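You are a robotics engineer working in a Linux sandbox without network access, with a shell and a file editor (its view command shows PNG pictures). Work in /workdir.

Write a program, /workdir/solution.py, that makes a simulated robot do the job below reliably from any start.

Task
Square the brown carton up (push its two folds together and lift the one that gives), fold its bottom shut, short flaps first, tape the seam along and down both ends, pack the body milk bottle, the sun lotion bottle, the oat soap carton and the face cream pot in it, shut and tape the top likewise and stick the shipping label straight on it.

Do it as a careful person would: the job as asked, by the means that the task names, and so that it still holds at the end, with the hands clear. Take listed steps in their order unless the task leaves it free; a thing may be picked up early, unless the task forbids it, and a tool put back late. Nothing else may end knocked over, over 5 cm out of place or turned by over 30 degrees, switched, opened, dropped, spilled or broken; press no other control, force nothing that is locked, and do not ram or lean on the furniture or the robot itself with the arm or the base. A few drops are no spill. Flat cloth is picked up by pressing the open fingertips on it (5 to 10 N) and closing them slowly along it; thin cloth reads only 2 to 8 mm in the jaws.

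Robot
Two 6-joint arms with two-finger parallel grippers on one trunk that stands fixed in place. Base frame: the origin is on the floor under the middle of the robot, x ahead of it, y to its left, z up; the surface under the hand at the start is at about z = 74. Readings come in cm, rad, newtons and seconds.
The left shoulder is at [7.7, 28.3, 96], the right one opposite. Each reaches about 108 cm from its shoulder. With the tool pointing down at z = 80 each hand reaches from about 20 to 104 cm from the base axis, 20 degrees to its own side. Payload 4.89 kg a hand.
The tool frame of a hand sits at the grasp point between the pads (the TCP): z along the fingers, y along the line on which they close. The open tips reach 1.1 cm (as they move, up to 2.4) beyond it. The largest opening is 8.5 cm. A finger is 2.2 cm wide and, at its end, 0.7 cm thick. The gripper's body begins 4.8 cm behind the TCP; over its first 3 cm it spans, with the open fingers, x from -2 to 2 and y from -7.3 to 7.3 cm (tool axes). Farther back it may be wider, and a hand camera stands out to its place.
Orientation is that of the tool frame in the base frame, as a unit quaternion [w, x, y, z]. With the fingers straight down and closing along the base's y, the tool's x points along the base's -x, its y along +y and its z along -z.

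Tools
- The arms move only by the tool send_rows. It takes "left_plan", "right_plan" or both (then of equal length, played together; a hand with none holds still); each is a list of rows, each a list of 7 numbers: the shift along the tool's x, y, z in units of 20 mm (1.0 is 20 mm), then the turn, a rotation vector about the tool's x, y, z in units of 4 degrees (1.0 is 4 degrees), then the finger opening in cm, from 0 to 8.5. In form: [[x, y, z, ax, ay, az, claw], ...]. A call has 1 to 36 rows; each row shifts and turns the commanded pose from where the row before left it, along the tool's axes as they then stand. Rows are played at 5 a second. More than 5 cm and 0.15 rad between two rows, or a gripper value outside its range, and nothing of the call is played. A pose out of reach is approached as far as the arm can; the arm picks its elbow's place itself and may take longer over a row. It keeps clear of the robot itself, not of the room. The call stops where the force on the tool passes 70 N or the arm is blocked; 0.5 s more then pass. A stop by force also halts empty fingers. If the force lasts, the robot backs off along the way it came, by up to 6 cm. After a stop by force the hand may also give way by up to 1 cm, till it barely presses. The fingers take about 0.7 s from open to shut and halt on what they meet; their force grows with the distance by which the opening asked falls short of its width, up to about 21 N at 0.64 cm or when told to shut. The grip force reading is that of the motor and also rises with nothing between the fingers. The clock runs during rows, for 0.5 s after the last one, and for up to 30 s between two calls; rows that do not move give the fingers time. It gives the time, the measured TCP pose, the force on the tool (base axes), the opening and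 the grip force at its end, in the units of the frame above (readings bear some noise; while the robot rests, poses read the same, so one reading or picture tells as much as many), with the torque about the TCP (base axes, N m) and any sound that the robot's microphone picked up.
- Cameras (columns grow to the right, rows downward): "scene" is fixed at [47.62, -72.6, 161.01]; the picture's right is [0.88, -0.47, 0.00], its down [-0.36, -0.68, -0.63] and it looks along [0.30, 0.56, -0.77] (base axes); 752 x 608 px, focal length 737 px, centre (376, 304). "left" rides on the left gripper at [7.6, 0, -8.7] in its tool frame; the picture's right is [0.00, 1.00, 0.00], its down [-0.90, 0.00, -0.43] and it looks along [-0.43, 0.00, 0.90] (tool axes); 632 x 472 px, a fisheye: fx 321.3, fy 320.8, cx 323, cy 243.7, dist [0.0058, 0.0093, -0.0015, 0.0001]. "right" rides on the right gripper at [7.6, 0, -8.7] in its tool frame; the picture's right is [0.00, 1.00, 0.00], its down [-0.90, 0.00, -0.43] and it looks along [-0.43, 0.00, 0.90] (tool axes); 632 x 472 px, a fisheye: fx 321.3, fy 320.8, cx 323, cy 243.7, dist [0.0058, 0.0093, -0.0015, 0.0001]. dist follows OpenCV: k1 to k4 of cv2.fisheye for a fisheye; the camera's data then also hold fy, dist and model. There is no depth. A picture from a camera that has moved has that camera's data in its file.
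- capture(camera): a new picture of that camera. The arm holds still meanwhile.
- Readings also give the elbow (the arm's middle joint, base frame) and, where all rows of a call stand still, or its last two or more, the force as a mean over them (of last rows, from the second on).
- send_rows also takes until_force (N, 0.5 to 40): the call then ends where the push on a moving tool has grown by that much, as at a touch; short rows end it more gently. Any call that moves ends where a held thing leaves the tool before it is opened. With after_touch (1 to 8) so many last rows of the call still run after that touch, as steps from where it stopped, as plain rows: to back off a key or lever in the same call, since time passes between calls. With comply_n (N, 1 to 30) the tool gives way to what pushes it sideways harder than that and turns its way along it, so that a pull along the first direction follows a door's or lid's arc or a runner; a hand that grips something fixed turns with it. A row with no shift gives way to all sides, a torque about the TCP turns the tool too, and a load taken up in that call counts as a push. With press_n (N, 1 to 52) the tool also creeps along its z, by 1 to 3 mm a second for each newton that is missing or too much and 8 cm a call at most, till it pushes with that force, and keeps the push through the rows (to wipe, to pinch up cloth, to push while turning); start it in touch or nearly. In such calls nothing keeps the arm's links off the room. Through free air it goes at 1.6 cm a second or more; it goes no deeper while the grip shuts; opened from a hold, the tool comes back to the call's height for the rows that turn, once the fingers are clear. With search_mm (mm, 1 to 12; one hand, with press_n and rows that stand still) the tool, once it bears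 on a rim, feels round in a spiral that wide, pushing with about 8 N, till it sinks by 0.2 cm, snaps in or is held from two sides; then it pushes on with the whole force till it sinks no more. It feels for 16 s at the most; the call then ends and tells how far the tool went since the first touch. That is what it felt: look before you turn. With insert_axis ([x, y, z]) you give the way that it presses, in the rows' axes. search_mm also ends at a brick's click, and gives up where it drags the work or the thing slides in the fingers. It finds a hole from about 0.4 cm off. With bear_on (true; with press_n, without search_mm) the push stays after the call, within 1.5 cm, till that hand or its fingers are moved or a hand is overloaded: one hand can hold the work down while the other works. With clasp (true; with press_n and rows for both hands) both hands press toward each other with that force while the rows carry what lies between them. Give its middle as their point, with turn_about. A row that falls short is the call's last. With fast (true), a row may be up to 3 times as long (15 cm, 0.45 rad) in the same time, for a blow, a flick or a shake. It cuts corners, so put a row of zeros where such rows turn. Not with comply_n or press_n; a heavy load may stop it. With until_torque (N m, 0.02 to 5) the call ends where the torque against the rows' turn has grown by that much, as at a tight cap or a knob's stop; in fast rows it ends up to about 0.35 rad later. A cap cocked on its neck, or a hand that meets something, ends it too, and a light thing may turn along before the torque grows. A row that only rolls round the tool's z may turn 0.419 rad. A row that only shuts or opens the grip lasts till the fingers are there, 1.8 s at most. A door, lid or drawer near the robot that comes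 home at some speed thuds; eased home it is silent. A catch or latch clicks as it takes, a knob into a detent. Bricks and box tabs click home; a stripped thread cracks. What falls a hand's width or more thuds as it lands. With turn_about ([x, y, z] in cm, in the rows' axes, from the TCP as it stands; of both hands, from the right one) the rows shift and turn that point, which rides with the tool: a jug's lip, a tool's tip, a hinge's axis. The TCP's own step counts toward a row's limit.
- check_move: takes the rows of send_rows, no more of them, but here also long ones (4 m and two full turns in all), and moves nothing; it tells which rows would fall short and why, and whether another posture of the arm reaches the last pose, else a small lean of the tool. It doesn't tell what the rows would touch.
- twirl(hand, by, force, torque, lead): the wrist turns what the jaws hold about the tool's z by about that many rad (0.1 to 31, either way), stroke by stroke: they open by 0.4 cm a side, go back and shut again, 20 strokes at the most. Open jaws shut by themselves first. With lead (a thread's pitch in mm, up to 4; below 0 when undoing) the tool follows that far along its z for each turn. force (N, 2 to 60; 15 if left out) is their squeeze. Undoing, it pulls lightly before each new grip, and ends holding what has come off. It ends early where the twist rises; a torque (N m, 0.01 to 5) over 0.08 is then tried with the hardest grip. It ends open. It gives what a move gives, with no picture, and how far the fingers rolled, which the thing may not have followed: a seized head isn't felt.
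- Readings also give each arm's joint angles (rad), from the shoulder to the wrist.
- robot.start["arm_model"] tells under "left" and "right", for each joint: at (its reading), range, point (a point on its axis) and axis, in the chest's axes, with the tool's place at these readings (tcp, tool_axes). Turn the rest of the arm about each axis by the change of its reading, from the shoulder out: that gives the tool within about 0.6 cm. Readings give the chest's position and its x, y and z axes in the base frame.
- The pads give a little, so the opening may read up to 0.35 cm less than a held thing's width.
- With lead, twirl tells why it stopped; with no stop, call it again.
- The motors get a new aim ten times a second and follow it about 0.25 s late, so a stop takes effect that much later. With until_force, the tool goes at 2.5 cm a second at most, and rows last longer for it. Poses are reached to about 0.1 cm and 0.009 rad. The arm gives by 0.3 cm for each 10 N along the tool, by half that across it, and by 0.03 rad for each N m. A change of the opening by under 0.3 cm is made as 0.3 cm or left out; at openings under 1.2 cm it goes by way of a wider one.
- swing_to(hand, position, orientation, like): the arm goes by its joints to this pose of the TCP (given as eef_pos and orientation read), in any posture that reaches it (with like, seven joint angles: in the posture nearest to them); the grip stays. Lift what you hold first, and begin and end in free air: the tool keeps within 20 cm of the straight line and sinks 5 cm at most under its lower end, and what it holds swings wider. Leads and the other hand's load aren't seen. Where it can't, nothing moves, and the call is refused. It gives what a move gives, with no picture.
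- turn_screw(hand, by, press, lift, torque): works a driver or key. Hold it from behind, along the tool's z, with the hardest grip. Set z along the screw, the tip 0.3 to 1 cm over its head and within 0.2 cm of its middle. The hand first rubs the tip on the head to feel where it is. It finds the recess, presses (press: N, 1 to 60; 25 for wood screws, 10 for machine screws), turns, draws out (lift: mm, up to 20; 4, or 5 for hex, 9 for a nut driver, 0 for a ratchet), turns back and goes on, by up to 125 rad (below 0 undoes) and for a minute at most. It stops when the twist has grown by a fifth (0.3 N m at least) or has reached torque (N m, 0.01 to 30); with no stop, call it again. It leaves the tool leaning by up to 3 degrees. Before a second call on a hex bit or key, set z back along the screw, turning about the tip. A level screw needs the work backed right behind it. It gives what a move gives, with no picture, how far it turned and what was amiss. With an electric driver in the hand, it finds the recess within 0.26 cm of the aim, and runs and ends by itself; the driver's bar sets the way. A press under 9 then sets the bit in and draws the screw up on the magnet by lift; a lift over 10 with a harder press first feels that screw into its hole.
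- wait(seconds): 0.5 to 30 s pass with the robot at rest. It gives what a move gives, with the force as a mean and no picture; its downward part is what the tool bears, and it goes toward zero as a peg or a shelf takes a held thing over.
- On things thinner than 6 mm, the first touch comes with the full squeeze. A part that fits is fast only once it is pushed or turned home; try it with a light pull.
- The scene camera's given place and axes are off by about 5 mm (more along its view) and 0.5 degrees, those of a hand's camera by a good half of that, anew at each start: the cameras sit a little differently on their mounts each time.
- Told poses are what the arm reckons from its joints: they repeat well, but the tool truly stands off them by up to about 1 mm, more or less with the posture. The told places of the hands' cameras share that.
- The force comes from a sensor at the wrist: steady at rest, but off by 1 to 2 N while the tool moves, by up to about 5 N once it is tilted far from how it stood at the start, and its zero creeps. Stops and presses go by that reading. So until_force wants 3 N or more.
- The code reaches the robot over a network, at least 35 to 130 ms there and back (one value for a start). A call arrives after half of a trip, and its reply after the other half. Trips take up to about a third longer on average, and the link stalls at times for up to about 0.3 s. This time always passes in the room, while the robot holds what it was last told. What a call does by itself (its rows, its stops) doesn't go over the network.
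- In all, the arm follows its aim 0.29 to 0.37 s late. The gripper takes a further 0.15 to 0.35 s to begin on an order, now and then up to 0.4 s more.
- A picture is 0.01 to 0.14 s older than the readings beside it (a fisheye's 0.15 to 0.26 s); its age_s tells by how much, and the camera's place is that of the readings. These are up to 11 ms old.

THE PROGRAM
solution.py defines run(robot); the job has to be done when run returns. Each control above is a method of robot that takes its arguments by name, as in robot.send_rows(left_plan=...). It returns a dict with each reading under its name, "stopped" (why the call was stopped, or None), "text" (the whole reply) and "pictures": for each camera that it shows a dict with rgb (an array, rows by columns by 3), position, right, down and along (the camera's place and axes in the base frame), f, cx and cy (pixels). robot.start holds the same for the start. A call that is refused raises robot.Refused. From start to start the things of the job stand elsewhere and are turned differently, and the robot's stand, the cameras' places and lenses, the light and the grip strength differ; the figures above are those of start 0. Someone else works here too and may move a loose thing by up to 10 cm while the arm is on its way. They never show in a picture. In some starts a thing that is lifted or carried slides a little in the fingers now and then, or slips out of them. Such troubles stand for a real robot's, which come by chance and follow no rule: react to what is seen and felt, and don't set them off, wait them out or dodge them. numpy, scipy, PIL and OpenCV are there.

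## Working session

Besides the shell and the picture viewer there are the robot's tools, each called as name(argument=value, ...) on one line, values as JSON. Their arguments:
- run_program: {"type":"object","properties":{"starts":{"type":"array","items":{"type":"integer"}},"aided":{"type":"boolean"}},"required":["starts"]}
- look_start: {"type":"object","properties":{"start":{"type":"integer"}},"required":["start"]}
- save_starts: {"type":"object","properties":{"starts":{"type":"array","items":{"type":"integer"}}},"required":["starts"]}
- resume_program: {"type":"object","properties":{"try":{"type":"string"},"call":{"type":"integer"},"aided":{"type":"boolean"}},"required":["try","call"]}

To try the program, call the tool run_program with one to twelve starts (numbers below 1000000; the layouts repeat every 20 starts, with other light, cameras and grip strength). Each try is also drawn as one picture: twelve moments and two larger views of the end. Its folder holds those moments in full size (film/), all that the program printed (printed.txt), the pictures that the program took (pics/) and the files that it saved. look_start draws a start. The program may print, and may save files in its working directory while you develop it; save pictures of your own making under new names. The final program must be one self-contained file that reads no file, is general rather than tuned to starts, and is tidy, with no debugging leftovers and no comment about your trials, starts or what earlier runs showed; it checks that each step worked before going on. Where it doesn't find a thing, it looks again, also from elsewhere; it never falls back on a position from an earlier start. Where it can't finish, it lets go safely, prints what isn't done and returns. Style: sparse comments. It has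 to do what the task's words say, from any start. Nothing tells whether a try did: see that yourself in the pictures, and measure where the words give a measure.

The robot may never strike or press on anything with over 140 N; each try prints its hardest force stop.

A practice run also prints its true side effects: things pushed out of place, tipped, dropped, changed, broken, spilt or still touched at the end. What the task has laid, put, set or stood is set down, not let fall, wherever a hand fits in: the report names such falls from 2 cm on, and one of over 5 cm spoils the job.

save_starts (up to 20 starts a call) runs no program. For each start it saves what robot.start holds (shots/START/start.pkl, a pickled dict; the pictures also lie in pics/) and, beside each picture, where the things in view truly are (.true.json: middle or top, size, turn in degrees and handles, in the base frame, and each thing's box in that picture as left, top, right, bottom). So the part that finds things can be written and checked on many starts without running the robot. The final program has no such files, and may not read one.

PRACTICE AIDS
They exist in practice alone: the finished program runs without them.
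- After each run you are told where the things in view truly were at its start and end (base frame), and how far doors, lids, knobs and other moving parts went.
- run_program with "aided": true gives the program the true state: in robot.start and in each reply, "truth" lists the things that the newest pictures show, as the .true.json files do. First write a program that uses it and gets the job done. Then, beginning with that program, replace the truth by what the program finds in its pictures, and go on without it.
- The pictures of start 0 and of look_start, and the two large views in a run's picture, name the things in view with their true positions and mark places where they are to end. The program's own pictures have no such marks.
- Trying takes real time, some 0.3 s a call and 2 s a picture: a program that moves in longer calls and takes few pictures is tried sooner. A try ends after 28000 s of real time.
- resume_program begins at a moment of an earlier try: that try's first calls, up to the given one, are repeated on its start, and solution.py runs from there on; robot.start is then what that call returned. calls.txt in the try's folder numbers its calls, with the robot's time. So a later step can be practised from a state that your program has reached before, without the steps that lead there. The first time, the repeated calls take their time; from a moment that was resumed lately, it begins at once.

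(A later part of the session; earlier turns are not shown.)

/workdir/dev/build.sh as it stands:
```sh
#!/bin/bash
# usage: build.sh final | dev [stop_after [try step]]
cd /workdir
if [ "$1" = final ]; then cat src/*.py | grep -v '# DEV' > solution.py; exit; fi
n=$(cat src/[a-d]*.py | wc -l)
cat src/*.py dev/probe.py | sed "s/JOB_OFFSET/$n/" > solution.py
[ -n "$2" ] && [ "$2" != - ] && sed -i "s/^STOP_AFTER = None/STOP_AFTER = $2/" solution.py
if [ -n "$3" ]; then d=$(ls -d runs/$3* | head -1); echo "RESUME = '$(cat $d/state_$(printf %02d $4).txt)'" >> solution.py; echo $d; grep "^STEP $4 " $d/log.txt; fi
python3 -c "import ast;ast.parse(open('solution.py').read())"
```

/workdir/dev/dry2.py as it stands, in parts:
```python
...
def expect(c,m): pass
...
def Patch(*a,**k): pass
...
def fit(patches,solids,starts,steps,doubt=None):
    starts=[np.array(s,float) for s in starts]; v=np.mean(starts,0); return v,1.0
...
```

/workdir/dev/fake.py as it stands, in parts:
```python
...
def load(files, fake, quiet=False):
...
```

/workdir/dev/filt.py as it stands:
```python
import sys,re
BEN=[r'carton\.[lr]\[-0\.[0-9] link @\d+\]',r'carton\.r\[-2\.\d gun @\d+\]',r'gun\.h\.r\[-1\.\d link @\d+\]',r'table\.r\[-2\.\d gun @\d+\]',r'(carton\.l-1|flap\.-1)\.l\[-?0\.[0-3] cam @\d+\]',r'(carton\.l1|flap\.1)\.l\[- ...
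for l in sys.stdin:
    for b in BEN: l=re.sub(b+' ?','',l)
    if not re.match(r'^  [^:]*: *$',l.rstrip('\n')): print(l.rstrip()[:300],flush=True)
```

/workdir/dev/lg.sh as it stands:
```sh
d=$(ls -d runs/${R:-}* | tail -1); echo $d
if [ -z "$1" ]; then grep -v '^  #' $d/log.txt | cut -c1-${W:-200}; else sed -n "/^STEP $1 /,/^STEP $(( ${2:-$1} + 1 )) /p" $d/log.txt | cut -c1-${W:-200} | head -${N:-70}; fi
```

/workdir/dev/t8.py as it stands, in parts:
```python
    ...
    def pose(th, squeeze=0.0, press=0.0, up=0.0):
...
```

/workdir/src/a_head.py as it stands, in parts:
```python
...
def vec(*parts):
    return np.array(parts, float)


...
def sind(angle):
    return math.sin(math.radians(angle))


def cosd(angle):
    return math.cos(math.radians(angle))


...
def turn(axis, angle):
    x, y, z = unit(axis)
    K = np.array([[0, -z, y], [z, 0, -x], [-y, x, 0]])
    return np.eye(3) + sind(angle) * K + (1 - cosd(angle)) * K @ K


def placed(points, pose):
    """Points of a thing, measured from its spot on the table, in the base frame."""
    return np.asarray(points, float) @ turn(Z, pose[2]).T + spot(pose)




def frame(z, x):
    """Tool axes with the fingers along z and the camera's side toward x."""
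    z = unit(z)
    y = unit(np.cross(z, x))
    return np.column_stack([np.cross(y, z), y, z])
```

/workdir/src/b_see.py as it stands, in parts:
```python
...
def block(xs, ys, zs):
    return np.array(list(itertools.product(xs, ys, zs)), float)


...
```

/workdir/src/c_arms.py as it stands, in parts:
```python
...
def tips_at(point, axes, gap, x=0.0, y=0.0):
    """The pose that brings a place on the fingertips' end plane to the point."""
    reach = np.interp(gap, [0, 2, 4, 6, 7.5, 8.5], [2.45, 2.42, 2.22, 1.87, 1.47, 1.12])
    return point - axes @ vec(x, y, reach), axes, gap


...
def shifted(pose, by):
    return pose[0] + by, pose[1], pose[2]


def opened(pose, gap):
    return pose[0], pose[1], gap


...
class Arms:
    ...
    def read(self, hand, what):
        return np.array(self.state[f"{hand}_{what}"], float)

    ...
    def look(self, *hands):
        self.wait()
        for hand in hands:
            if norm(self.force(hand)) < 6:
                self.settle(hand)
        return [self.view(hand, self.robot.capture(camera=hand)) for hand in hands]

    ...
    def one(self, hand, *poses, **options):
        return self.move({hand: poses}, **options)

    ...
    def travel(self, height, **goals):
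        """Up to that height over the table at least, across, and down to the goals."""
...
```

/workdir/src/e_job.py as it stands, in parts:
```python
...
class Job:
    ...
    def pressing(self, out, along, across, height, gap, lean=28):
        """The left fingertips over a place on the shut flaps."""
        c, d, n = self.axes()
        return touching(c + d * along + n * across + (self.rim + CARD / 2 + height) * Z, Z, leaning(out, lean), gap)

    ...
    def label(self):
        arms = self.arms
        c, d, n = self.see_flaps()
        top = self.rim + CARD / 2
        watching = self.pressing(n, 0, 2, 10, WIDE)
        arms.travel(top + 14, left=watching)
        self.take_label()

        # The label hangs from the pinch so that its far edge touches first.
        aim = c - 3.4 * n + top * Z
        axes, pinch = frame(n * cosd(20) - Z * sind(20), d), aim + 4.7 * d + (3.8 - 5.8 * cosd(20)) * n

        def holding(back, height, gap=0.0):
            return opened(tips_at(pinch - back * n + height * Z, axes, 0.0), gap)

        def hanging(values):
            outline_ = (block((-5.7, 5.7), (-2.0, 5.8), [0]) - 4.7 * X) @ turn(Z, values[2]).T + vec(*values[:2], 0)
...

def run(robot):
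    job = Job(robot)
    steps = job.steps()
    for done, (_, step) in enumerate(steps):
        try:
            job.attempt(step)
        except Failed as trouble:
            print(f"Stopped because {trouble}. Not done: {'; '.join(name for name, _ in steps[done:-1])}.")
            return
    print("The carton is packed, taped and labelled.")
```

```bash
cd /workdir; python3 - <<'EOF'
import re
p='src/e_job.py'; s=open(p).read()
old=s[s.index("        # The label hangs from the pinch"):s.index("def run(robot):")]
new='''        # The label droops from the pinch so that its far edge touches first.
        aim = c - 3.0 * n + top * Z
        axes, pinch = frame(n * cosd(20) - Z * sind(20), d), aim + 4.7 * d + (3.8 - 5.8 * cosd(20)) * n

        def holding(back, height, gap=0.0):
            return opened(tips_at(pinch - back * n + height * Z, axes, 0.0), gap)

        def hanging(values):
            paper = block(np.linspace(-10.4, 1, 5), (-2.0, 5.8), [0])
            paper[:, 2] = -0.015 * paper[:, 0] ** 2
            plane = np.array([d, n * cosd(28) - Z * sind(28), Z * cosd(28) + n * sind(28)])
            return [pinch + 4.5 * Z + (paper @ turn(Z, values[2]).T + vec(*values[:2], 0)) @ plane]

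        arms.travel(top + 12, right=holding(0, 4.5))
        values, share = fit([Patch(arms.look("left")[0], aim + 3 * Z, 12, "white")], hanging,
                            list(itertools.product((-1, 0, 1), (-1, 0, 1), range(-20, 21, 5))), (0.4, 0.4, 3))
        expect(share > 0.55, "the label isn't in the fingers")
        axes, pinch = turn(Z, values[2]) @ axes, pinch - d * values[0] - n * values[1]
        arms.one("right", holding(0, 4.5), holding(0, 2.0), step=0.5)
        arms.one("right", holding(0, 2.0, 1.0), holding(0, 2.0, 1.0), holding(0, 1.7, 1.0))
        arms.one("left", self.pressing(n, 0, -1.0, 4, 6.0), self.pressing(n, 0, -2.0, 2, 6.0))
        arms.one("left", self.pressing(n, 0, -2.0, -0.5, 6.0), step=0.4)
        arms.one("right", holding(5, 1.7, 1.0), step=0.5)
        arms.one("right", holding(12, 8, 1.0))
        for across, gap in itertools.product((-0.7, -3.0, -5.4), (8.0, 2.6)):
            above = self.pressing(n, 0, across, 1.5, gap, 8)
            arms.one("left", shifted(arms.aim["left"], 2 * Z), above, above, above, step=1.0)
            arms.one("left", shifted(above, -2 * Z), step=0.4)
        arms.one("left", shifted(arms.aim["left"], 3 * Z), watching)
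        stuck, share = fit([Patch(arms.look("left")[0], aim, 12, "white")],
                           lambda pose: [placed(block((-5.7, 5.7), (-3.8, 3.8), [top]), pose)],
                           [(aim[0], aim[1], self.pose[2])], (0.5, 0.5, 3))
        if share < 0.75 or abs(stuck[2] - self.pose[2]) > 5:
            print("Not done well: the label doesn't lie flat and straight.")


'''
s=s.replace(old,new); open(p,'w').write(s)
EOF
dev/build.sh dev; (OMP_NUM_THREADS=1 python3 dev/dry2.py | python3 dev/filt.py) 2>&1 | tail -40
```

```text
multiprocessing.pool.RemoteTraceback: 
"""
Traceback (most recent call last):
  File "/workdir/dev/dry2.py", line 56, in dry
    f.stepname=name; step(); r=f.report(LIM)
                     ~~~~^^
  File "/workdir/src/e_job.py", line 216, in square
    expect(abs(self.see_carton(tube, [0], [4], 16)[0]) < 4, "the carton sprang back")
               ~~~~~~~~~~~~~~~^^^^^^^^^^^^^^^^^^^^
  File "/workdir/src/e_job.py", line 131, in see_carton
    patch.score[ndimage.binary_fill_holes(patch.score > 0.3)] = 1
    ^^^^^^^^^^^
AttributeError: 'NoneType' object has no attribute 'score'
"""

The above exception was the direct cause of the following exception:

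Traceback (most recent call last):
  File "/workdir/dev/dry2.py", line 62, in <module>
    for r in p.imap(dry,[int(a) for a in sys.argv[1:]] or range(20)): print(r,flush=True)
             ~~~~~~^^^^^^^^^^^^^^^^^^^^^^^^^^^^^^^^^^^^^^^^^^^^^^^^^
AttributeError: 'NoneType' object has no attribute 'score'
```

```bash
cd /workdir; cat dev/dry2.py dev/filt.py
```

```text
import sys, glob; sys.path.insert(0,'/workdir/dev')
from fake import Fake, ARM, IDX, box_dist, dist
import pickle
for f in sorted(glob.glob('/workdir/src/*.py')): exec(compile(open(f).read(),f,'exec'))
np.set_printoptions(precision=1, suppress=True, linewidth=200)
L=pickle.load(open('/workdir/dev/layouts.pkl','rb'))
LIM=dict(err=-0.2, lim=10, sing=12, self=2, stand=3, other=2, table=0.8, board=3, tray=0.0, gun=0.5, feeder=0.5, carton=0.3, flap=0.3)
def expect(c,m): pass
def table_edge(v): return W['edge']
def locate(views,name,*a,**k): return None if W.get(name) is None else W[name].copy()
def Patch(*a,**k): pass
def share_of(*a): return 1
def fit(patches,solids,starts,steps,doubt=None):
    starts=[np.array(s,float) for s in starts]; v=np.mean(starts,0); return v,1.0
Arms.calibrate=lambda self:[None,None]; Arms.view=lambda self,h,r:None; Arms.check_hold=lambda self,h:None
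def force(self,hand):
    who=sys._getframe(1).f_code.co_name; fr=sys._getframe(1)
    if who=='bear': l=fr.f_locals; return -7*(l['d']*l['way'][0]+Z*l['way'][1])
    if who=='<genexpr>' and fr.f_back.f_code.co_name=='tip': return vec(9,0,0)
    return np.zeros(3)
Arms.force=force
_slide=Job.slide
def slide(self,route): _slide(self,route); W['flat carton']=route[-1]
Job.slide=slide
GUN=np.array([(a,b,c,r,11) for a,b,c,r in [(0,0,-1.4,1.4),(0,0,1.4,1.4),(-3,0.5,0,2.4),(-28,3.45,0,1.6),(-25,3.45,0,1.6)]+[(-10.55+3*cosd(t),5.9+3*sind(t),0,2.7) for t in range(0,360,45)]])
class F(Fake):
    def check(s):
        job=s.job; s.extra={}; s.boxes={}
        B=lambda pose,c,half:(placed(c,pose),turn(Z,pose[2]),vec(*half))
        Rb=turn(Y,25); s.boxes['board']=(vec(W['edge']+45,0,74)+Rb@vec(0,0,22),Rb,vec(.3,32,22))
        s.boxes['tray']=B(W['tray'],(0,0,.9),(14.5,9.5,.9)); s.boxes['tray.top']=B(W['tray'],(0,0,2),(12,7,2))
        s.boxes['feeder']=B(W['label'],(2.5,0,3.4),(5.5,5.5,3.4))
        if 'right' in job.arms.holding:
            E=GUN.copy(); E[:,:3]=(E[:,:3]-vec(-20.65,3.45,0))@gun_in_hand(5.5); s.extra['right']=E
        else:
            s.boxes['gun']=B(W['tape gun'],(0,0,2.9),(4.8,4.8,2.9)); s.boxes['gun.h']=B(W['tape gun'],(-12.5,-2.45,2.9),(6.3,1.1,1.6))
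        st=s.stepname
        if any(k in st for k in ('fold the','tape the','spread','label','turn it')) : s.boxes['carton']=B(job.pose,(0,0,job.rim/2),(11.35,7.85,job.rim/2))
        if 'pack' in st:
            for sg in (1,-1):
                s.boxes['carton.l%d'%sg]=B(job.pose,(0,sg*7.68,5.15),(11.35,.18,5.15)); s.boxes['carton.s%d'%sg]=B(job.pose,(sg*11.18,0,8.6),(.18,7.5,8.6))
                Rf=turn(Z,job.pose[2])@turn(X,-sg*62); s.boxes['flap.%d'%sg]=(placed((0,sg*7.68,10.3),job.pose)+Rf@vec(0,0,3.8),Rf,vec(11,.18,3.8))
        Fake.check(s)
    def note(s,k,v):
        if 'gun' in v[1:] and k.startswith(('table','carton')) and v[0]>-1.9: return
        fr=sys._getframe(2)
        while fr and not(fr.f_code.co_filename.endswith('e_job.py')): fr=fr.f_back
        Fake.note(s,k,(*v,'@%d'%fr.f_lineno) if fr else v)
def dry(s,rng=None):
    global W; W={k:(v.copy() if hasattr(v,'copy') else v) for k,v in L[s].items()}
    for n in GOODS:
        if W[n] is None: W[n]=W['tray'].copy()
    st=pickle.load(open('/workdir/shots/%d/start.pkl'%s,'rb'))
    f=F(W['edge'],{h:np.array(st[h+'_joint angles'])[IDX] for h in HANDS}); job=f.job=Job(f); out=[]
    for name,step in job.steps():
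        f.stepname=name; step(); r=f.report(LIM)
        if r: out.append('  %s: %s'%(name,r))
    return '%d edge %.0f place %s t=%.0f\n'%(s,W['edge'],job.place,f.t)+'\n'.join(out)
if __name__=='__main__':
    from multiprocessing import Pool
    with Pool(2) as p:
        for r in p.imap(dry,[int(a) for a in sys.argv[1:]] or range(20)): print(r,flush=True)
import sys,re
BEN=[r'carton\.[lr]\[-0\.[0-9] link @\d+\]',r'carton\.r\[-2\.\d gun @\d+\]',r'gun\.h\.r\[-1\.\d link @\d+\]',r'table\.r\[-2\.\d gun @\d+\]',r'(carton\.l-1|flap\.-1)\.l\[-?0\.[0-3] cam @\d+\]',r'(carton\.l1|flap\.1)\.l\[-?0\.[0-3] box @\d+\]',r'other\[1\.\d finger finger @\d+\]',r'tray\.top\.l\[-0\.\d link @\d+\]']
for l in sys.stdin:
    for b in BEN: l=re.sub(b+' ?','',l)
    if not re.match(r'^  [^:]*: *$',l.rstrip('\n')): print(l.rstrip()[:300],flush=True)
```

```bash
cd /workdir; sed -i 's/^def Patch(\*a,\*\*k): pass/class Patch:\n    def __init__(s,*a,**k): s.score=np.zeros((4,4))/' dev/dry2.py; (OMP_NUM_THREADS=1 python3 dev/dry2.py | python3 dev/filt.py) 2>&1 | tail -50; nproc
```

```text
0 edge 52 place [63.5  0. ] t=794
  square the carton up: gun.r[0.1 link @163]
1 edge 42 place [59.  0.] t=783
2 edge 37 place [59.  0.] t=789
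  tape the top: board.r[2.7 gun @419]
3 edge 46 place [59. 10.] t=798
4 edge 41 place [59.  0.] t=782
  tape the bottom: board.r[1.2 gun @79]
  tape the top: board.r[1.2 gun @79]
5 edge 42 place [59.  0.] t=785
  tape the bottom: board.r[1.5 gun @79]
  pack the sun lotion bottle: lim.l[6.9 6 @499]
  tape the top: board.r[1.5 gun @79]
6 edge 47 place [59.  0.] t=785
7 edge 42 place [59.  0.] t=790
  square the carton up: gun.r[0.5 link @198]
8 edge 36 place [59.  0.] t=779
  tape the top: board.r[2.2 gun @419]
9 edge 42 place [59.  0.] t=768
10 edge 56 place [68.2  0. ] t=777
11 edge 46 place [59.  0.] t=805
  tape the bottom: board.r[-0.6 gun @79]
  tape the top: board.r[-0.6 gun @79]
12 edge 52 place [63.5  0. ] t=785
  tape the bottom: board.r[2.1 gun @79]
  tape the top: board.r[2.1 gun @79]
13 edge 47 place [59.  0.] t=785
14 edge 42 place [59.  0.] t=793
15 edge 46 place [59.  8.] t=787
  tape the bottom: board.r[2.0 gun @79]
  tape the top: board.r[2.0 gun @79]
16 edge 42 place [59.  0.] t=806
  square the carton up: gun.r[0.3 link @165]
17 edge 46 place [59.  3.] t=818
18 edge 36 place [59.  0.] t=796
  tape the top: board.r[2.2 gun @419]
19 edge 36 place [59.  0.] t=793
  tape the top: board.r[2.5 gun @419]
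2
```

```bash
cd /workdir; python3 - <<'EOF'
import pickle, numpy as np
np.set_printoptions(precision=1, suppress=True, linewidth=200)
L=pickle.load(open('dev/layouts.pkl','rb'))
for s in range(20): print(s, L[s]['edge'], 'flat',L[s]['flat carton'],'gun',L[s]['tape gun'],'tray',L[s]['tray'],'label',L[s]['label'])
EOF
cat dev/fake.py
```

```text
0 51.5 flat [ 78.1  -0.9 -61. ] gun [ 82.5 -26.7  -9. ] tray [  72.7   40.5 -176.3] label [ 73.2 -47.4  28. ]
1 41.75 flat [ 66.2  -1.6 -64. ] gun [ 69.2 -29.3  10. ] tray [  72.7   39.1 -131.2] label [ 60.9 -48.5  12. ]
2 36.75 flat [ 59.4   3.7 -75. ] gun [ 59.5 -23.6  13. ] tray [ 61.5  45.9 -63.4] label [ 55.  -43.9  -2. ]
3 46.5 flat [ 70.6  17.5 -34. ] gun [ 68.7 -11.5  23. ] tray [76.9 53.5 -7. ] label [ 60.2 -33.   -5. ]
4 41.25 flat [ 62.1  -0.5 -94. ] gun [ 72.4 -25.2   2.4] tray [ 66.7  44.  -77.5] label [ 60.1 -43.4   4. ]
5 41.5 flat [  61.7    6.2 -110.6] gun [ 72.4 -20.6   3. ] tray [  66.1   44.7 -150.3] label [ 63.2 -39.1 -25. ]
6 46.75 flat [  62.3   -5.1 -116. ] gun [ 70.6 -31.   14. ] tray [ 71.2  31.7 -91.9] label [ 62.3 -50.9   7. ]
7 41.5 flat [ 59.   -4.8 -72. ] gun [ 66.1 -34.3  -3. ] tray [71.2 28.1 -6.3] label [ 67.5 -53.2  20. ]
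8 36.25 flat [ 54.8  -1.3 -90. ] gun [ 60.2 -28.8   0. ] tray [  69.9   36.4 -124.7] label [ 56.3 -44.    0. ]
9 41.5 flat [ 57.4  -4.5 -88. ] gun [ 67.3 -29.3  -1. ] tray [ 59.8  38.9 -70.7] label [ 57.6 -44.8 -11. ]
10 56.25 flat [ 76.4   1.8 -75. ] gun [ 80.9 -29.7   0. ] tray [80.8 35.5 -8. ] label [ 77.4 -46.7 -29. ]
11 46.5 flat [ 71.6   0.7 -17. ] gun [ 78.3 -22.8  21. ] tray [  76.7   40.  -152.7] label [ 64.6 -43.8 -21. ]
12 51.5 flat [ 71.1  -4.7 -66. ] gun [ 83.  -27.9  -2. ] tray [ 81.3  39.2 -62.4] label [ 69.8 -46.6 -20. ]
13 46.75 flat [  67.5    0.3 -111. ] gun [ 68.2 -30.3  -6. ] tray [ 65.1  39.8 -61.7] label [ 66.9 -48.3  -2. ]
14 41.5 flat [  58.1   -2.3 -127. ] gun [ 68.6 -27.1  -9. ] tray [71.4 33.5 -9.4] label [ 63.9 -44.1 -37. ]
15 46.5 flat [ 69.2  13.2 -86. ] gun [ 78.  -11.1  -7. ] tray [ 70.4  49.  -88.9] label [ 61.3 -32.3 -18. ]
16 41.5 flat [ 66.2   7.  -12. ] gun [ 70.6 -25.  -22. ] tray [ 54.4  37.6 -90.9] label [ 56.8 -47.2 -30. ]
17 46.5 flat [73.4 17.9  9. ] gun [ 75.4 -15.1  -5. ] tray [  80.2   47.8 -178.6] label [ 65.8 -34.5 -12. ]
18 36.25 flat [ 54.8  -1.3 -90. ] gun [ 60.2 -28.8   0. ] tray [  57.4   34.1 -159.8] label [ 56.3 -44.    0. ]
19 36.5 flat [ 54.8  -1.3 -90. ] gun [ 60.2 -28.8   0. ] tray [  66.9   36.7 -174.9] label [ 56.3 -44.    0. ]
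import sys; sys.path.insert(0, '/workdir/dev')
from kin import *
class Fake:
    class Refused(Exception): pass
    def __init__(s, edge=36, q=None):
        s.q = q or {h: ARM[h].q0.copy() for h in ARM}
        s.g = {h: 8.5 for h in ARM}; s.cmd = {h: ARM[h].fk(s.q[h])[:2] for h in ARM}
        s.t = 0; s.edge = edge; s.extra = {}; s.boxes = {}
        s.reset(); s.start = s.reply()
    def reset(s): s.worst = {}
    def note(s, k, v):
        if k not in s.worst or v[0] < s.worst[k][0]: s.worst[k] = v
    def report(s, lim=None):
        lim = lim or dict(err=-0.2, lim=12, sing=14, self=3, stand=4, other=3, table=1)
        out = ' '.join('%s[%s]' % (k, ' '.join('%.1f' % x if isinstance(x, float) else str(x) for x in v)) for k, v in sorted(s.worst.items()) if v[0] < lim.get(k.split('.')[0], 1.0))
        s.reset(); return out
    def reply(s):
        r = {'stopped': None, 'clock': s.t, 'pictures': {}, 'text': ''}
        for h in ARM:
            p, R = ARM[h].fk(s.q[h])[:2]; x, y, z, w = Rot.from_matrix(R).as_quat()
            r.update({h + '_eef_pos': list(p), h + '_orientation': [w, x, y, z], h + '_contact_force': [0, 0, 0], h + '_ft_torque': [0, 0, 0], h + '_finger_gap': s.g[h], h + '_grip_force': 0,
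                      h + '_joint angles': list(np.insert(s.q[h], 2, 0))})
        return r
    def check(s):
        S = {}
        for h in ARM:
            S[h] = ARM[h].spheres(s.q[h], s.g[h])
            if h in s.extra:
                p, R = ARM[h].fk(s.q[h])[:2]; E = s.extra[h].copy(); E[:, :3] = p + E[:, :3] @ R.T; S[h] = np.vstack([S[h], E])
            k = '.' + h[0]; M = S[h][S[h][:, 4] >= 3]
            s.note('lim' + k, margin(h, s.q[h])); s.note('sing' + k, (math.degrees(min(abs(s.q[h][4]), math.pi - abs(s.q[h][4]))),))
            s.note('self' + k, self_dist(S[h]))
            s.note('stand' + k, box_dist(M, np.array([2, 0, 75.75]), np.eye(3), np.array([14, 55, 4])))
            s.note('table' + k, box_dist(M[M[:, 4] != 10], np.array([s.edge + 40, 0, 72]), np.eye(3), np.array([40, 80, 2])))
            for n, b in s.boxes.items(): s.note(n + k, box_dist(M[M[:, 4] != 10], *b))
        s.note('other', dist(S['left'], S['right']))
    def send_rows(s, left_plan=None, right_plan=None, **kw):
        P = {h: p for h, p in (('left', left_plan), ('right', right_plan)) if p}
        n = len(next(iter(P.values()))); assert n <= 36
        for i in range(n):
            for h in P:
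                r = np.array(P[h][i], float); p, R = s.cmd[h]
                assert np.linalg.norm(r[:3]) * 2 <= 5 and np.linalg.norm(r[3:6]) * 4 <= math.degrees(0.15 if np.abs(r[3:5]).max() > 1e-6 else .419), r
                s.cmd[h] = (p + R @ r[:3] * 2, R @ Rot.from_rotvec(np.radians(r[3:6] * 4)).as_matrix()); s.g[h] = r[6]
                s.q[h], e = ARM[h].ik(s.q[h], *s.cmd[h]); s.note('err.' + h[0], (-e,))
            if i % 2 == 0 or i == n - 1: s.check()
        s.t += 0.2 * n + 0.8
        return s.reply()
    def wait(s, seconds): s.t += seconds + 0.6; return s.reply()
    def capture(s, camera): return {'pictures': {}, 'stopped': None}
def load(files, fake, quiet=False):
    ns = {}
    import os; os.chdir('/tmp')
    for f in files: exec(compile(open('/workdir/' + f).read(), f, 'exec'), ns)
    def show(A, tag='', *a, **k):
        r = A.robot.report()
        if r or not quiet: print('  %s: %s' % (tag, r))
    ns['show'] = show; ns['log'] = lambda *a: None
    return ns
```

run_program(starts=[11,16,10,0], aided=true)

```text
start 11: the program ran to its end; ended at 454 s after 227 calls; force stops 0; side effects: none; picture: runs/038_start11/film.png
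truly, at the start (base frame, cm): brown carton middle [64.4, 2.9, 74.2], turned -17.0 degrees; body milk bottle middle [72.9, 33.1, 75.7], turned 118.0 degrees; brown carton inside top [63.1, -1.4, 81.8], turned -17.0 degrees; sun lotion bottle middle [68.9, 40.6, 75.7], turned 118.0 degrees; oat soap carton middle [85.3, 39.7, 75.9], turned 118.0 degrees; face cream pot middle [81.3, 47.2, 76.4], turned 118.0 degrees; shipping label middle [64.6, -43.8, 81.5], turned -111.0 degrees; yellow kit tray middle [76.7, 39.9, 74.9], turned 118.0 degrees; brown carton left bottom flap middle [58.6, -4.2, 74.8], turned to 0.0 degrees (shut 90.0, open 0.0); brown carton front bottom flap middle [61.8, -5.6, 74.2], turned to 0.0 degrees (shut 90.0, open 0.0); red tape gun middle [75.4, -24.7, 76.9], turned 21.0 degrees; brown carton back bottom flap middle [76.2, -9.9, 75.1], turned to 0.0 degrees (shut 90.0, open 0.0); brown carton left wall middle [61.0, 3.9, 74.8], turned to 2.0 degrees (shut 90.0, open 0.0); brown carton left top flap middle [63.4, 12.1, 74.8], turned to 0.0 degrees (shut 90.0, open 0.0); brown carton right bottom flap middle [79.7, -10.5, 74.4], turned to -0.0 degrees (shut 90.0, open 0.0); brown carton front top flap middle [66.9, 11.4, 74.2], turned to 0.0 degrees (shut 90.0, open 0.0)
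truly, at the end (base frame, cm): brown carton middle [49.7, -8.1, 86.6], turned -16.0 degrees; body milk bottle middle [72.9, 33.1, 75.7], turned 118.0 degrees; brown carton inside top [51.8, -0.7, 91.1], turned -16.0 degrees; sun lotion bottle middle [68.9, 40.6, 75.7], turned 118.0 degrees; oat soap carton middle [85.3, 39.7, 75.9], turned 118.0 degrees; face cream pot middle [81.3, 47.2, 76.4], turned 118.0 degrees; shipping label middle [64.6, -43.8, 81.5], turned -111.0 degrees; brown carton left bottom flap middle [44.7, 1.4, 91.1], turned to 93.8 degrees (shut 90.0, open 0.0); brown carton front bottom flap middle [50.6, -5.1, 94.0], turned to 53.1 degrees (shut 90.0, open 0.0); brown carton back bottom flap middle [53.9, 6.8, 95.5], turned to -1.3 degrees (shut 90.0, open 0.0); brown carton left wall middle [41.0, 2.4, 86.6], turned to 90.1 degrees (shut 90.0, open 0.0); brown carton right bottom flap middle [58.9, -2.7, 91.5], turned to 87.7 degrees (shut 90.0, open 0.0); brown carton back wall middle [53.9, 6.7, 86.6], turned to 89.9 degrees (shut 90.0, open 0.0); brown carton left top flap middle [41.1, 2.4, 78.2], turned to 0.3 degrees (shut 90.0, open 0.0); red tape gun middle [75.2, -24.2, 76.9], turned 22.0 degrees; brown carton right wall middle [62.6, -3.7, 86.6], turned to 90.1 degrees (shut 90.0, open 0.0)
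truly, parts that move: brown carton left bottom flap turns from 90 (shut) to 0 (open) degrees: 0 at the start, -0.3 to 155 on the way, 93.8 at the end; brown carton front bottom flap turns from 90 (shut) to 0 (open) degrees: 0 at the start, 0 to 90.4 on the way, 53.1 at the end; brown carton back bottom flap turns from 90 (shut) to 0 (open) degrees: 0 at the start, -4.1 to 1 on the way, -1.3 at the end; brown carton left wall turns from 90 (shut) to 0 (open) degrees: 2 at the start, 2 to 135 on the way, 90.1 at the end; brown carton left top flap turns from 90 (shut) to 0 (open) degrees: 0 at the start, 0 to 0.6 on the way, 0.3 at the end; brown carton right bottom flap turns from 90 (shut) to 0 (open) degrees: -0 at the start, -0.2 to 144.8 on the way, 87.7 at the end; brown carton front top flap turns from 90 (shut) to 0 (open) degrees: 0 at the start, -2.5 to 1.3 on the way, 0.2 at the end; brown carton back wall turns from 90 (shut) to 0 (open) degrees: 178 at the start, 45 to 178 on the way, 89.9 at the end
Trying again: the roller doesn't bear on the carton
Trying again: the roller doesn't bear on the carton
Trying again: the roller doesn't bear on the carton
Stopped because the flaps don't lie flat under the fingers. Not done: tape the bottom; tip the carton on its end; set it upright; spread the top flaps; pack the body milk bottle; pack the sun lotion bottle; pack the oat soap carton; pack the face cream pot; fold the top shut; tape the top; stick the label on.

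start 16: the program ran to its end; ended at 322 s after 158 calls; force stops 0; side effects: none; picture: runs/038_start16/film.png
truly, at the start (base frame, cm): brown carton middle [58.9, 8.6, 74.2], turned -12.0 degrees; body milk bottle middle [50.2, 44.4, 75.7], turned -1.0 degrees; brown carton inside top [57.9, 4.2, 81.8], turned -12.0 degrees; sun lotion bottle middle [58.6, 44.3, 75.7], turned -1.0 degrees; oat soap carton middle [49.9, 30.4, 75.9], turned -1.0 degrees; face cream pot middle [58.3, 30.2, 76.4], turned -1.0 degrees; shipping label middle [56.8, -47.2, 81.5], turned -120.0 degrees; yellow kit tray middle [54.3, 37.8, 74.9], turned -1.0 degrees; red tape gun middle [67.2, -24.4, 76.9], turned -22.0 degrees; brown carton back bottom flap middle [71.6, -3.3, 75.1], turned to 0.0 degrees (shut 90.0, open 0.0); brown carton front bottom flap middle [57.0, -0.1, 74.2], turned to 0.0 degrees (shut 90.0, open 0.0); brown carton left bottom flap middle [53.6, 1.0, 74.8], turned to 0.0 degrees (shut 90.0, open 0.0); brown carton right bottom flap middle [75.1, -3.7, 74.4], turned to -0.0 degrees (shut 90.0, open 0.0); brown carton back wall middle [73.5, 5.4, 75.1], turned to 178.0 degrees (shut 90.0, open 0.0); brown carton left wall middle [55.4, 9.3, 74.8], turned to 2.0 degrees (shut 90.0, open 0.0); brown carton left top flap middle [57.2, 17.6, 74.8], turned to 0.0 degrees (shut 90.0, open 0.0)
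truly, at the end (base frame, cm): brown carton middle [51.9, -11.8, 86.6], turned -18.0 degrees; body milk bottle middle [50.2, 44.4, 75.7], turned -1.0 degrees; brown carton inside top [54.3, -4.6, 91.1], turned -18.0 degrees; sun lotion bottle middle [58.6, 44.3, 75.7], turned -1.0 degrees; oat soap carton middle [49.9, 30.4, 75.9], turned -1.0 degrees; face cream pot middle [58.3, 30.2, 76.4], turned -1.0 degrees; shipping label middle [56.8, -47.2, 81.5], turned -120.0 degrees; brown carton back bottom flap middle [56.8, 2.8, 95.5], turned to -1.4 degrees (shut 90.0, open 0.0); brown carton front bottom flap middle [52.9, -8.9, 94.0], turned to 53.3 degrees (shut 90.0, open 0.0); brown carton right bottom flap middle [61.3, -6.9, 91.5], turned to 87.3 degrees (shut 90.0, open 0.0); brown carton left bottom flap middle [47.3, -2.2, 90.9], turned to 96.3 degrees (shut 90.0, open 0.0); brown carton back wall middle [56.7, 2.7, 86.6], turned to 89.9 degrees (shut 90.0, open 0.0); brown carton left wall middle [43.7, -1.0, 86.6], turned to 90.1 degrees (shut 90.0, open 0.0); brown carton right wall middle [64.9, -8.1, 86.6], turned to 90.1 degrees (shut 90.0, open 0.0); brown carton front top flap middle [51.9, -11.7, 77.8], turned to 1.5 degrees (shut 90.0, open 0.0); brown carton back top flap middle [56.7, 2.7, 77.8], turned to 0.9 degrees (shut 90.0, open 0.0)
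truly, parts that move: brown carton back bottom flap turns from 90 (shut) to 0 (open) degrees: 0 at the start, -1.4 to 0.9 on the way, -1.4 at the end; brown carton front bottom flap turns from 90 (shut) to 0 (open) degrees: 0 at the start, 0 to 90.4 on the way, 53.3 at the end; brown carton left bottom flap turns from 90 (shut) to 0 (open) degrees: 0 at the start, -0.6 to 158.6 on the way, 96.3 at the end; brown carton right bottom flap turns from 90 (shut) to 0 (open) degrees: -0 at the start, -0.7 to 142.7 on the way, 87.3 at the end; brown carton back wall turns from 90 (shut) to 0 (open) degrees: 178 at the start, 45 to 178 on the way, 89.9 at the end; brown carton left wall turns from 90 (shut) to 0 (open) degrees: 2 at the start, 2 to 135 on the way, 90.1 at the end; brown carton left top flap turns from 90 (shut) to 0 (open) degrees: 0 at the start, 0 to 0.6 on the way, 0.2 at the end; brown carton back top flap turns from 90 (shut) to 0 (open) degrees: 0 at the start, 0 to 3.9 on the way, 0.9 at the end
Trying again: the roller doesn't bear on the carton
Trying again: the long flaps stand too steep to be held down
Trying again: the long flaps stand too steep to be held down
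Stopped because the long flaps stand too steep to be held down. Not done: tape the bottom; tip the carton on its end; set it upright; spread the top flaps; pack the body milk bottle; pack the sun lotion bottle; pack the oat soap carton; pack the face cream pot; fold the top shut; tape the top; stick the label on.

start 10: the program ran to its end; ended at 292 s after 146 calls; force stops 0; side effects: none; picture: runs/038_start10/film.png
truly, at the start (base frame, cm): brown carton middle [74.5, 9.0, 74.2], turned -75.0 degrees; body milk bottle middle [87.5, 38.8, 75.7], turned -98.0 degrees; brown carton inside top [70.2, 7.8, 81.8], turned -75.0 degrees; sun lotion bottle middle [86.3, 30.5, 75.7], turned -98.0 degrees; oat soap carton middle [73.6, 40.9, 75.9], turned -98.0 degrees; face cream pot middle [72.4, 32.6, 76.4], turned -98.0 degrees; shipping label middle [77.4, -46.7, 81.5], turned -119.0 degrees; brown carton back bottom flap middle [69.9, -7.8, 75.1], turned to 0.0 degrees (shut 90.0, open 0.0); brown carton right bottom flap middle [71.2, -11.1, 74.4], turned to -0.0 degrees (shut 90.0, open 0.0); brown carton front bottom flap middle [66.0, 6.6, 74.2], turned to 0.0 degrees (shut 90.0, open 0.0); brown carton left bottom flap middle [65.4, 10.1, 74.8], turned to 0.0 degrees (shut 90.0, open 0.0); brown carton back wall middle [78.5, -5.5, 75.1], turned to 178.0 degrees (shut 90.0, open 0.0); brown carton right wall middle [79.4, -8.9, 74.4], turned to 2.0 degrees (shut 90.0, open 0.0); brown carton left wall middle [73.6, 12.4, 74.8], turned to 2.0 degrees (shut 90.0, open 0.0); red tape gun middle [77.5, -30.4, 76.9], turned 0.0 degrees; brown carton back top flap middle [87.0, -3.1, 75.1], turned to 0.0 degrees (shut 90.0, open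 0.0)
truly, at the end (base frame, cm): brown carton middle [62.1, -11.4, 86.6], turned -15.0 degrees; body milk bottle middle [87.5, 38.8, 75.7], turned -98.0 degrees; brown carton inside top [64.0, -4.0, 91.1], turned -15.0 degrees; sun lotion bottle middle [86.3, 30.5, 75.7], turned -98.0 degrees; oat soap carton middle [73.6, 40.9, 75.9], turned -98.0 degrees; face cream pot middle [72.4, 32.6, 76.4], turned -98.0 degrees; shipping label middle [77.4, -46.7, 81.5], turned -119.0 degrees; brown carton back bottom flap middle [66.3, 3.3, 95.5], turned to 0.6 degrees (shut 90.0, open 0.0); brown carton front bottom flap middle [62.9, -8.5, 94.0], turned to 53.3 degrees (shut 90.0, open 0.0); brown carton right bottom flap middle [71.4, -5.8, 91.6], turned to 86.1 degrees (shut 90.0, open 0.0); brown carton left bottom flap middle [57.0, -2.3, 90.9], turned to 96.1 degrees (shut 90.0, open 0.0); brown carton back wall middle [66.3, 3.3, 86.6], turned to 91.6 degrees (shut 90.0, open 0.0); brown carton left wall middle [53.4, -1.2, 86.6], turned to 88.4 degrees (shut 90.0, open 0.0); brown carton right wall middle [75.0, -6.8, 86.6], turned to 88.4 degrees (shut 90.0, open 0.0); brown carton front top flap middle [62.1, -11.3, 77.8], turned to 1.3 degrees (shut 90.0, open 0.0); brown carton back top flap middle [66.3, 3.3, 77.8], turned to 0.8 degrees (shut 90.0, open 0.0)
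truly, parts that move: brown carton back bottom flap turns from 90 (shut) to 0 (open) degrees: 0 at the start, 0 to 1.1 on the way, 0.6 at the end; brown carton right bottom flap turns from 90 (shut) to 0 (open) degrees: -0 at the start, -0.4 to 142 on the way, 86.1 at the end; brown carton front bottom flap turns from 90 (shut) to 0 (open) degrees: 0 at the start, 0 to 90.3 on the way, 53.3 at the end; brown carton left bottom flap turns from 90 (shut) to 0 (open) degrees: 0 at the start, -0.6 to 158.8 on the way, 96.1 at the end; brown carton back wall turns from 90 (shut) to 0 (open) degrees: 178 at the start, 45 to 178 on the way, 91.6 at the end; brown carton right wall turns from 90 (shut) to 0 (open) degrees: 2 at the start, 2 to 135 on the way, 88.4 at the end; brown carton left wall turns from 90 (shut) to 0 (open) degrees: 2 at the start, 2 to 135 on the way, 88.4 at the end; brown carton back top flap turns from 90 (shut) to 0 (open) degrees: 0 at the start, -0.3 to 3.7 on the way, 0.8 at the end
Trying again: the roller doesn't bear on the carton
Trying again: the long flaps stand too steep to be held down
Trying again: the long flaps stand too steep to be held down
Stopped because the long flaps stand too steep to be held down. Not done: tape the bottom; tip the carton on its end; set it upright; spread the top flaps; pack the body milk bottle; pack the sun lotion bottle; pack the oat soap carton; pack the face cream pot; fold the top shut; tape the top; stick the label on.

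start 0: the program ran to its end; ended at 524 s after 272 calls; force stops 0; side effects: none; picture: runs/038_start0/film.png
truly, at the start (base frame, cm): brown carton middle [74.5, 5.7, 74.2], turned -61.0 degrees; body milk bottle middle [78.8, 45.1, 75.7], turned -87.0 degrees; brown carton inside top [70.6, 3.5, 81.8], turned -61.0 degrees; sun lotion bottle middle [79.3, 36.7, 75.7], turned -87.0 degrees; oat soap carton middle [64.8, 44.4, 75.9], turned -87.0 degrees; face cream pot middle [65.2, 36.0, 76.4], turned -87.0 degrees; shipping label middle [73.2, -47.4, 81.5], turned -62.0 degrees; brown carton front bottom flap middle [66.8, 1.3, 74.2], turned to 0.0 degrees (shut 90.0, open 0.0); brown carton left bottom flap middle [65.4, 4.6, 74.8], turned to 0.0 degrees (shut 90.0, open 0.0); brown carton back bottom flap middle [74.1, -11.8, 75.1], turned to 0.0 degrees (shut 90.0, open 0.0); yellow kit tray middle [72.5, 40.6, 74.9], turned -87.0 degrees; brown carton right bottom flap middle [76.2, -14.6, 74.4], turned to -0.0 degrees (shut 90.0, open 0.0); brown carton left wall middle [72.8, 8.7, 74.8], turned to 2.0 degrees (shut 90.0, open 0.0); brown carton back wall middle [81.9, -7.4, 75.1], turned to 178.0 degrees (shut 90.0, open 0.0); brown carton right wall middle [83.6, -10.5, 74.4], turned to 2.0 degrees (shut 90.0, open 0.0); red tape gun middle [79.0, -26.9, 76.9], turned -9.0 degrees
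truly, at the end (base frame, cm): brown carton middle [52.2, -7.6, 86.6], turned -22.0 degrees; body milk bottle middle [78.8, 45.1, 75.7], turned -87.0 degrees; brown carton inside top [55.1, -0.4, 91.1], turned -22.0 degrees; sun lotion bottle middle [79.3, 36.7, 75.7], turned -87.0 degrees; oat soap carton middle [64.8, 44.4, 75.9], turned -87.0 degrees; face cream pot middle [65.2, 36.0, 76.4], turned -87.0 degrees; shipping label middle [73.2, -47.4, 81.5], turned -62.0 degrees; red tape gun middle [79.7, -26.7, 76.9], turned -10.0 degrees; brown carton left bottom flap middle [48.3, 2.3, 91.0], turned to 94.2 degrees (shut 90.0, open 0.0); brown carton front bottom flap middle [53.4, -4.8, 94.1], turned to 51.6 degrees (shut 90.0, open 0.0); brown carton back bottom flap middle [58.0, 6.8, 95.5], turned to -1.4 degrees (shut 90.0, open 0.0); brown carton left wall middle [44.7, 3.7, 86.6], turned to 89.9 degrees (shut 90.0, open 0.0); label feeder middle [75.4, -46.2, 77.7], turned -62.0 degrees; brown carton right bottom flap middle [61.9, -3.2, 91.5], turned to 87.2 degrees (shut 90.0, open 0.0); brown carton back wall middle [58.0, 6.7, 86.6], turned to 90.1 degrees (shut 90.0, open 0.0); brown carton right wall middle [65.5, -4.6, 86.6], turned to 89.9 degrees (shut 90.0, open 0.0)
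truly, parts that move: brown carton front bottom flap turns from 90 (shut) to 0 (open) degrees: 0 at the start, 0 to 90.3 on the way, 51.6 at the end; brown carton left bottom flap turns from 90 (shut) to 0 (open) degrees: 0 at the start, -0.1 to 155.8 on the way, 94.2 at the end; brown carton back bottom flap turns from 90 (shut) to 0 (open) degrees: 0 at the start, -5 to 0.7 on the way, -1.4 at the end; brown carton right bottom flap turns from 90 (shut) to 0 (open) degrees: -0 at the start, -0.4 to 144 on the way, 87.2 at the end; brown carton left wall turns from 90 (shut) to 0 (open) degrees: 2 at the start, 2 to 135 on the way, 89.9 at the end; brown carton back wall turns from 90 (shut) to 0 (open) degrees: 178 at the start, 45 to 178 on the way, 90.1 at the end; brown carton right wall turns from 90 (shut) to 0 (open) degrees: 2 at the start, 2 to 135 on the way, 89.9 at the end; brown carton left top flap turns from 90 (shut) to 0 (open) degrees: 0 at the start, 0 to 0.3 on the way, 0.2 at the end
Trying again: the roller doesn't bear on the carton
Trying again: the roller doesn't bear on the carton
Trying again: the roller doesn't bear on the carton
Stopped because the roller doesn't bear on the carton. Not done: tape the bottom; tip the carton on its end; set it upright; spread the top flaps; pack the body milk bottle; pack the sun lotion bottle; pack the oat soap carton; pack the face cream pot; fold the top shut; tape the top; stick the label on.
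```

```bash
cd /workdir; R=038_start16 W=260 dev/lg.sh 4
```

```text
runs/038_start16
STEP 4 fold the bottom shut: call 66, 139 s
  #67 141s see_carton:126 l(63.0 10.6 118.3) F(-0.4 0.7 0.6) g8.5 r(55.3 -10.1 118.3) F(-0.8 1.1 -0.4) g8.5 C(56.4 -7.1 86.6)-20/90 mid(59.05 0.10 86.60) W90 
  #68 142s see_carton:128 wait  C(56.4 -7.1 86.6)-20/90 mid(59.05 0.10 86.60) W90 
FIT #70 see_carton:132 (59.03 0.26 160.21 0.31 0.64 1.30 2.21) share 0.94 | C(56.4 -7.1 86.6)-20/90 mid(59.05 0.10 86.60) W90 (0.3s)
  #71 147s fold_short_flaps:308 l(45.0 5.2 103.2) F(0.1 -0.1 0.2) g0.0 r(73.1 -4.8 103.2) F(0.5 0.7 0.7) g0.0 C(56.4 -7.1 86.6)-20/90 mid(59.05 0.10 86.60) W90 
  #72 150s fold_short_flaps:309 l(44.9 5.3 98.3) F(-0.2 0.3 0.6) g0.0 r(73.2 -4.8 98.3) F(0.5 0.4 0.2) g0.0 C(56.4 -7.1 86.6)-20/90 mid(59.05 0.10 86.60) W90 
  #73 152s fold_in_turn:296 l(46.9 4.6 92.6) F(-0.2 0.7 0.3) g0.0 r(73.2 -4.8 98.3) F(0.6 0.1 0.5) g0.0 C(56.4 -7.1 86.6)-20/90 mid(59.05 0.10 86.60) W90 
  #74 157s fold_in_turn:297 r(65.6 -2.0 94.3) F(1.7 -1.3 5.2) g0.0 C(56.3 -7.1 86.6)-20/90 mid(58.95 0.15 86.60) W90 Rb84 
  #75 164s fold_in_turn:298 l(52.6 2.5 94.4) F(-3.0 1.2 7.0) g0.0 C(56.9 -7.3 86.6)-20/90 mid(59.65 -0.10 86.60) W89 Lb83 Rb86 
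  #76 167s fold_short_flaps:311 l(51.4 3.0 90.4) F(2.8 -0.9 3.6) g0.0 r(66.8 -2.5 90.3) F(-1.0 0.6 3.2) g0.0 C(56.9 -7.2 86.6)-20/90 mid(59.65 -0.05 86.60) W89 Lb158 Rb142 
  #77 184s fold_short_flaps:312 wait l(51.4 3.0 90.3) F(2.3 -0.8 3.3) g0.0 C(56.9 -7.2 86.6)-20/90 mid(59.65 -0.05 86.60) W89 Lb159 Rb143 
  #78 186s fold_short_flaps:313 l(52.3 2.6 97.3) F(-0.2 0.5 0.0) g0.0 r(65.8 -2.1 97.3) F(0.0 0.4 -0.7) g0.0 C(56.8 -7.2 86.6)-20/90 mid(59.55 -0.05 86.60) W89 Lb97 Rb86 
  #79 187s fold_short_flaps:314 l(51.6 2.9 105.3) F(-0.2 0.2 0.3) g0.0 r(66.5 -2.4 105.2) F(0.6 0.0 -0.7) g0.0 C(56.8 -7.2 86.6)-20/90 mid(59.55 -0.05 86.60) W89 Lb97 Rb86 
  #80 191s see_carton:126 l(62.7 10.6 118.3) F(0.3 0.7 1.2) g8.5 r(55.3 -10.1 118.2) F(0.0 2.1 -0.7) g8.5 C(56.8 -7.2 86.6)-20/90 mid(59.55 -0.05 86.60) W89 Lb97 Rb86 
  #81 192s see_carton:128 wait  C(56.8 -7.2 86.6)-20/90 mid(59.55 -0.05 86.60) W89 Lb97 Rb86 
FIT #83 see_carton:132 (59.56 0.07 160.25 86.02 85.65 0.89 1.25) share 0.94 | C(56.8 -7.2 86.6)-20/90 mid(59.55 -0.05 86.60) W89 Lb97 Rb86 (0.6s)
  #84 195s fold_long_flaps:326 l(63.4 10.6 102.6) F(-0.1 0.3 0.9) g5.0 r(55.8 -10.6 102.5) F(0.0 0.8 0.1) g5.0 C(56.8 -7.2 86.6)-20/90 mid(59.55 -0.05 86.60) W89 Lb97 Rb86 
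  #85 197s fold_long_flaps:327 l(63.3 10.7 95.2) F(0.2 0.6 1.1) g5.0 r(55.8 -10.5 95.2) F(-0.2 0.5 -0.6) g5.0 C(56.8 -7.2 86.6)-20/90 mid(59.55 -0.05 86.60) W89 Lb97 Rb86 
  #86 198s fold_long_flaps:328 l(63.0 9.5 96.1) F(-0.2 0.7 1.1) g5.0 r(56.2 -9.5 96.1) F(-1.0 0.2 0.8) g5.0 C(56.8 -7.2 86.6)-20/90 mid(59.55 -0.05 86.60) W89 Lb97 Rb86 
  #87 200s fold_in_turn:296 l(62.9 9.2 92.5) F(-0.1 1.7 1.0) g5.0 r(56.2 -9.5 96.1) F(-0.5 0.4 0.1) g5.0 C(56.8 -7.3 86.6)-20/90 mid(59.55 -0.10 86.60) W89 Lb97 Rb86 
  #88 205s fold_in_turn:297 r(58.5 -3.5 94.5) F(-1.7 -3.4 6.4) g5.1 C(56.8 -7.1 86.6)-20/90 mid(59.55 0.05 86.60) W89 Fb84 Lb96 Rb89 Bt4 
  #89 212s fold_in_turn:298 l(60.8 3.5 94.2) F(-0.1 1.6 1.6) g5.0 C(54.5 -12.9 86.6)-20/90 mid(57.40 -5.75 86.60) W87 Fb48 Lb96 Rb86 
  #90 213s fold_long_flaps:334 l(60.8 3.4 93.8) F(0.1 1.2 1.4) g5.0 r(58.4 -3.3 93.8) F(-0.3 1.6 -0.5) g5.0 C(54.4 -12.9 86.6)-20/90 mid(57.35 -5.80 86.60) W87 Fb48 Lb96 Rb86 
  #91 221s fold_long_flaps:335 wait  C(54.4 -12.9 86.6)-20/90 mid(57.35 -5.80 86.60) W87 Fb48 Lb96 Rb86 
  #92 224s fold_long_flaps:336 l(62.8 8.9 99.7) F(0.4 0.5 0.9) g5.0 r(56.5 -8.7 99.8) F(-1.2 1.7 -0.9) g5.0 C(54.4 -13.2 86.6)-20/90 mid(57.30 -6.10 86.60) W87 Fb45 Lb96 Rb86 
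STEP 5 tape the bottom: call 92, 224 s
```

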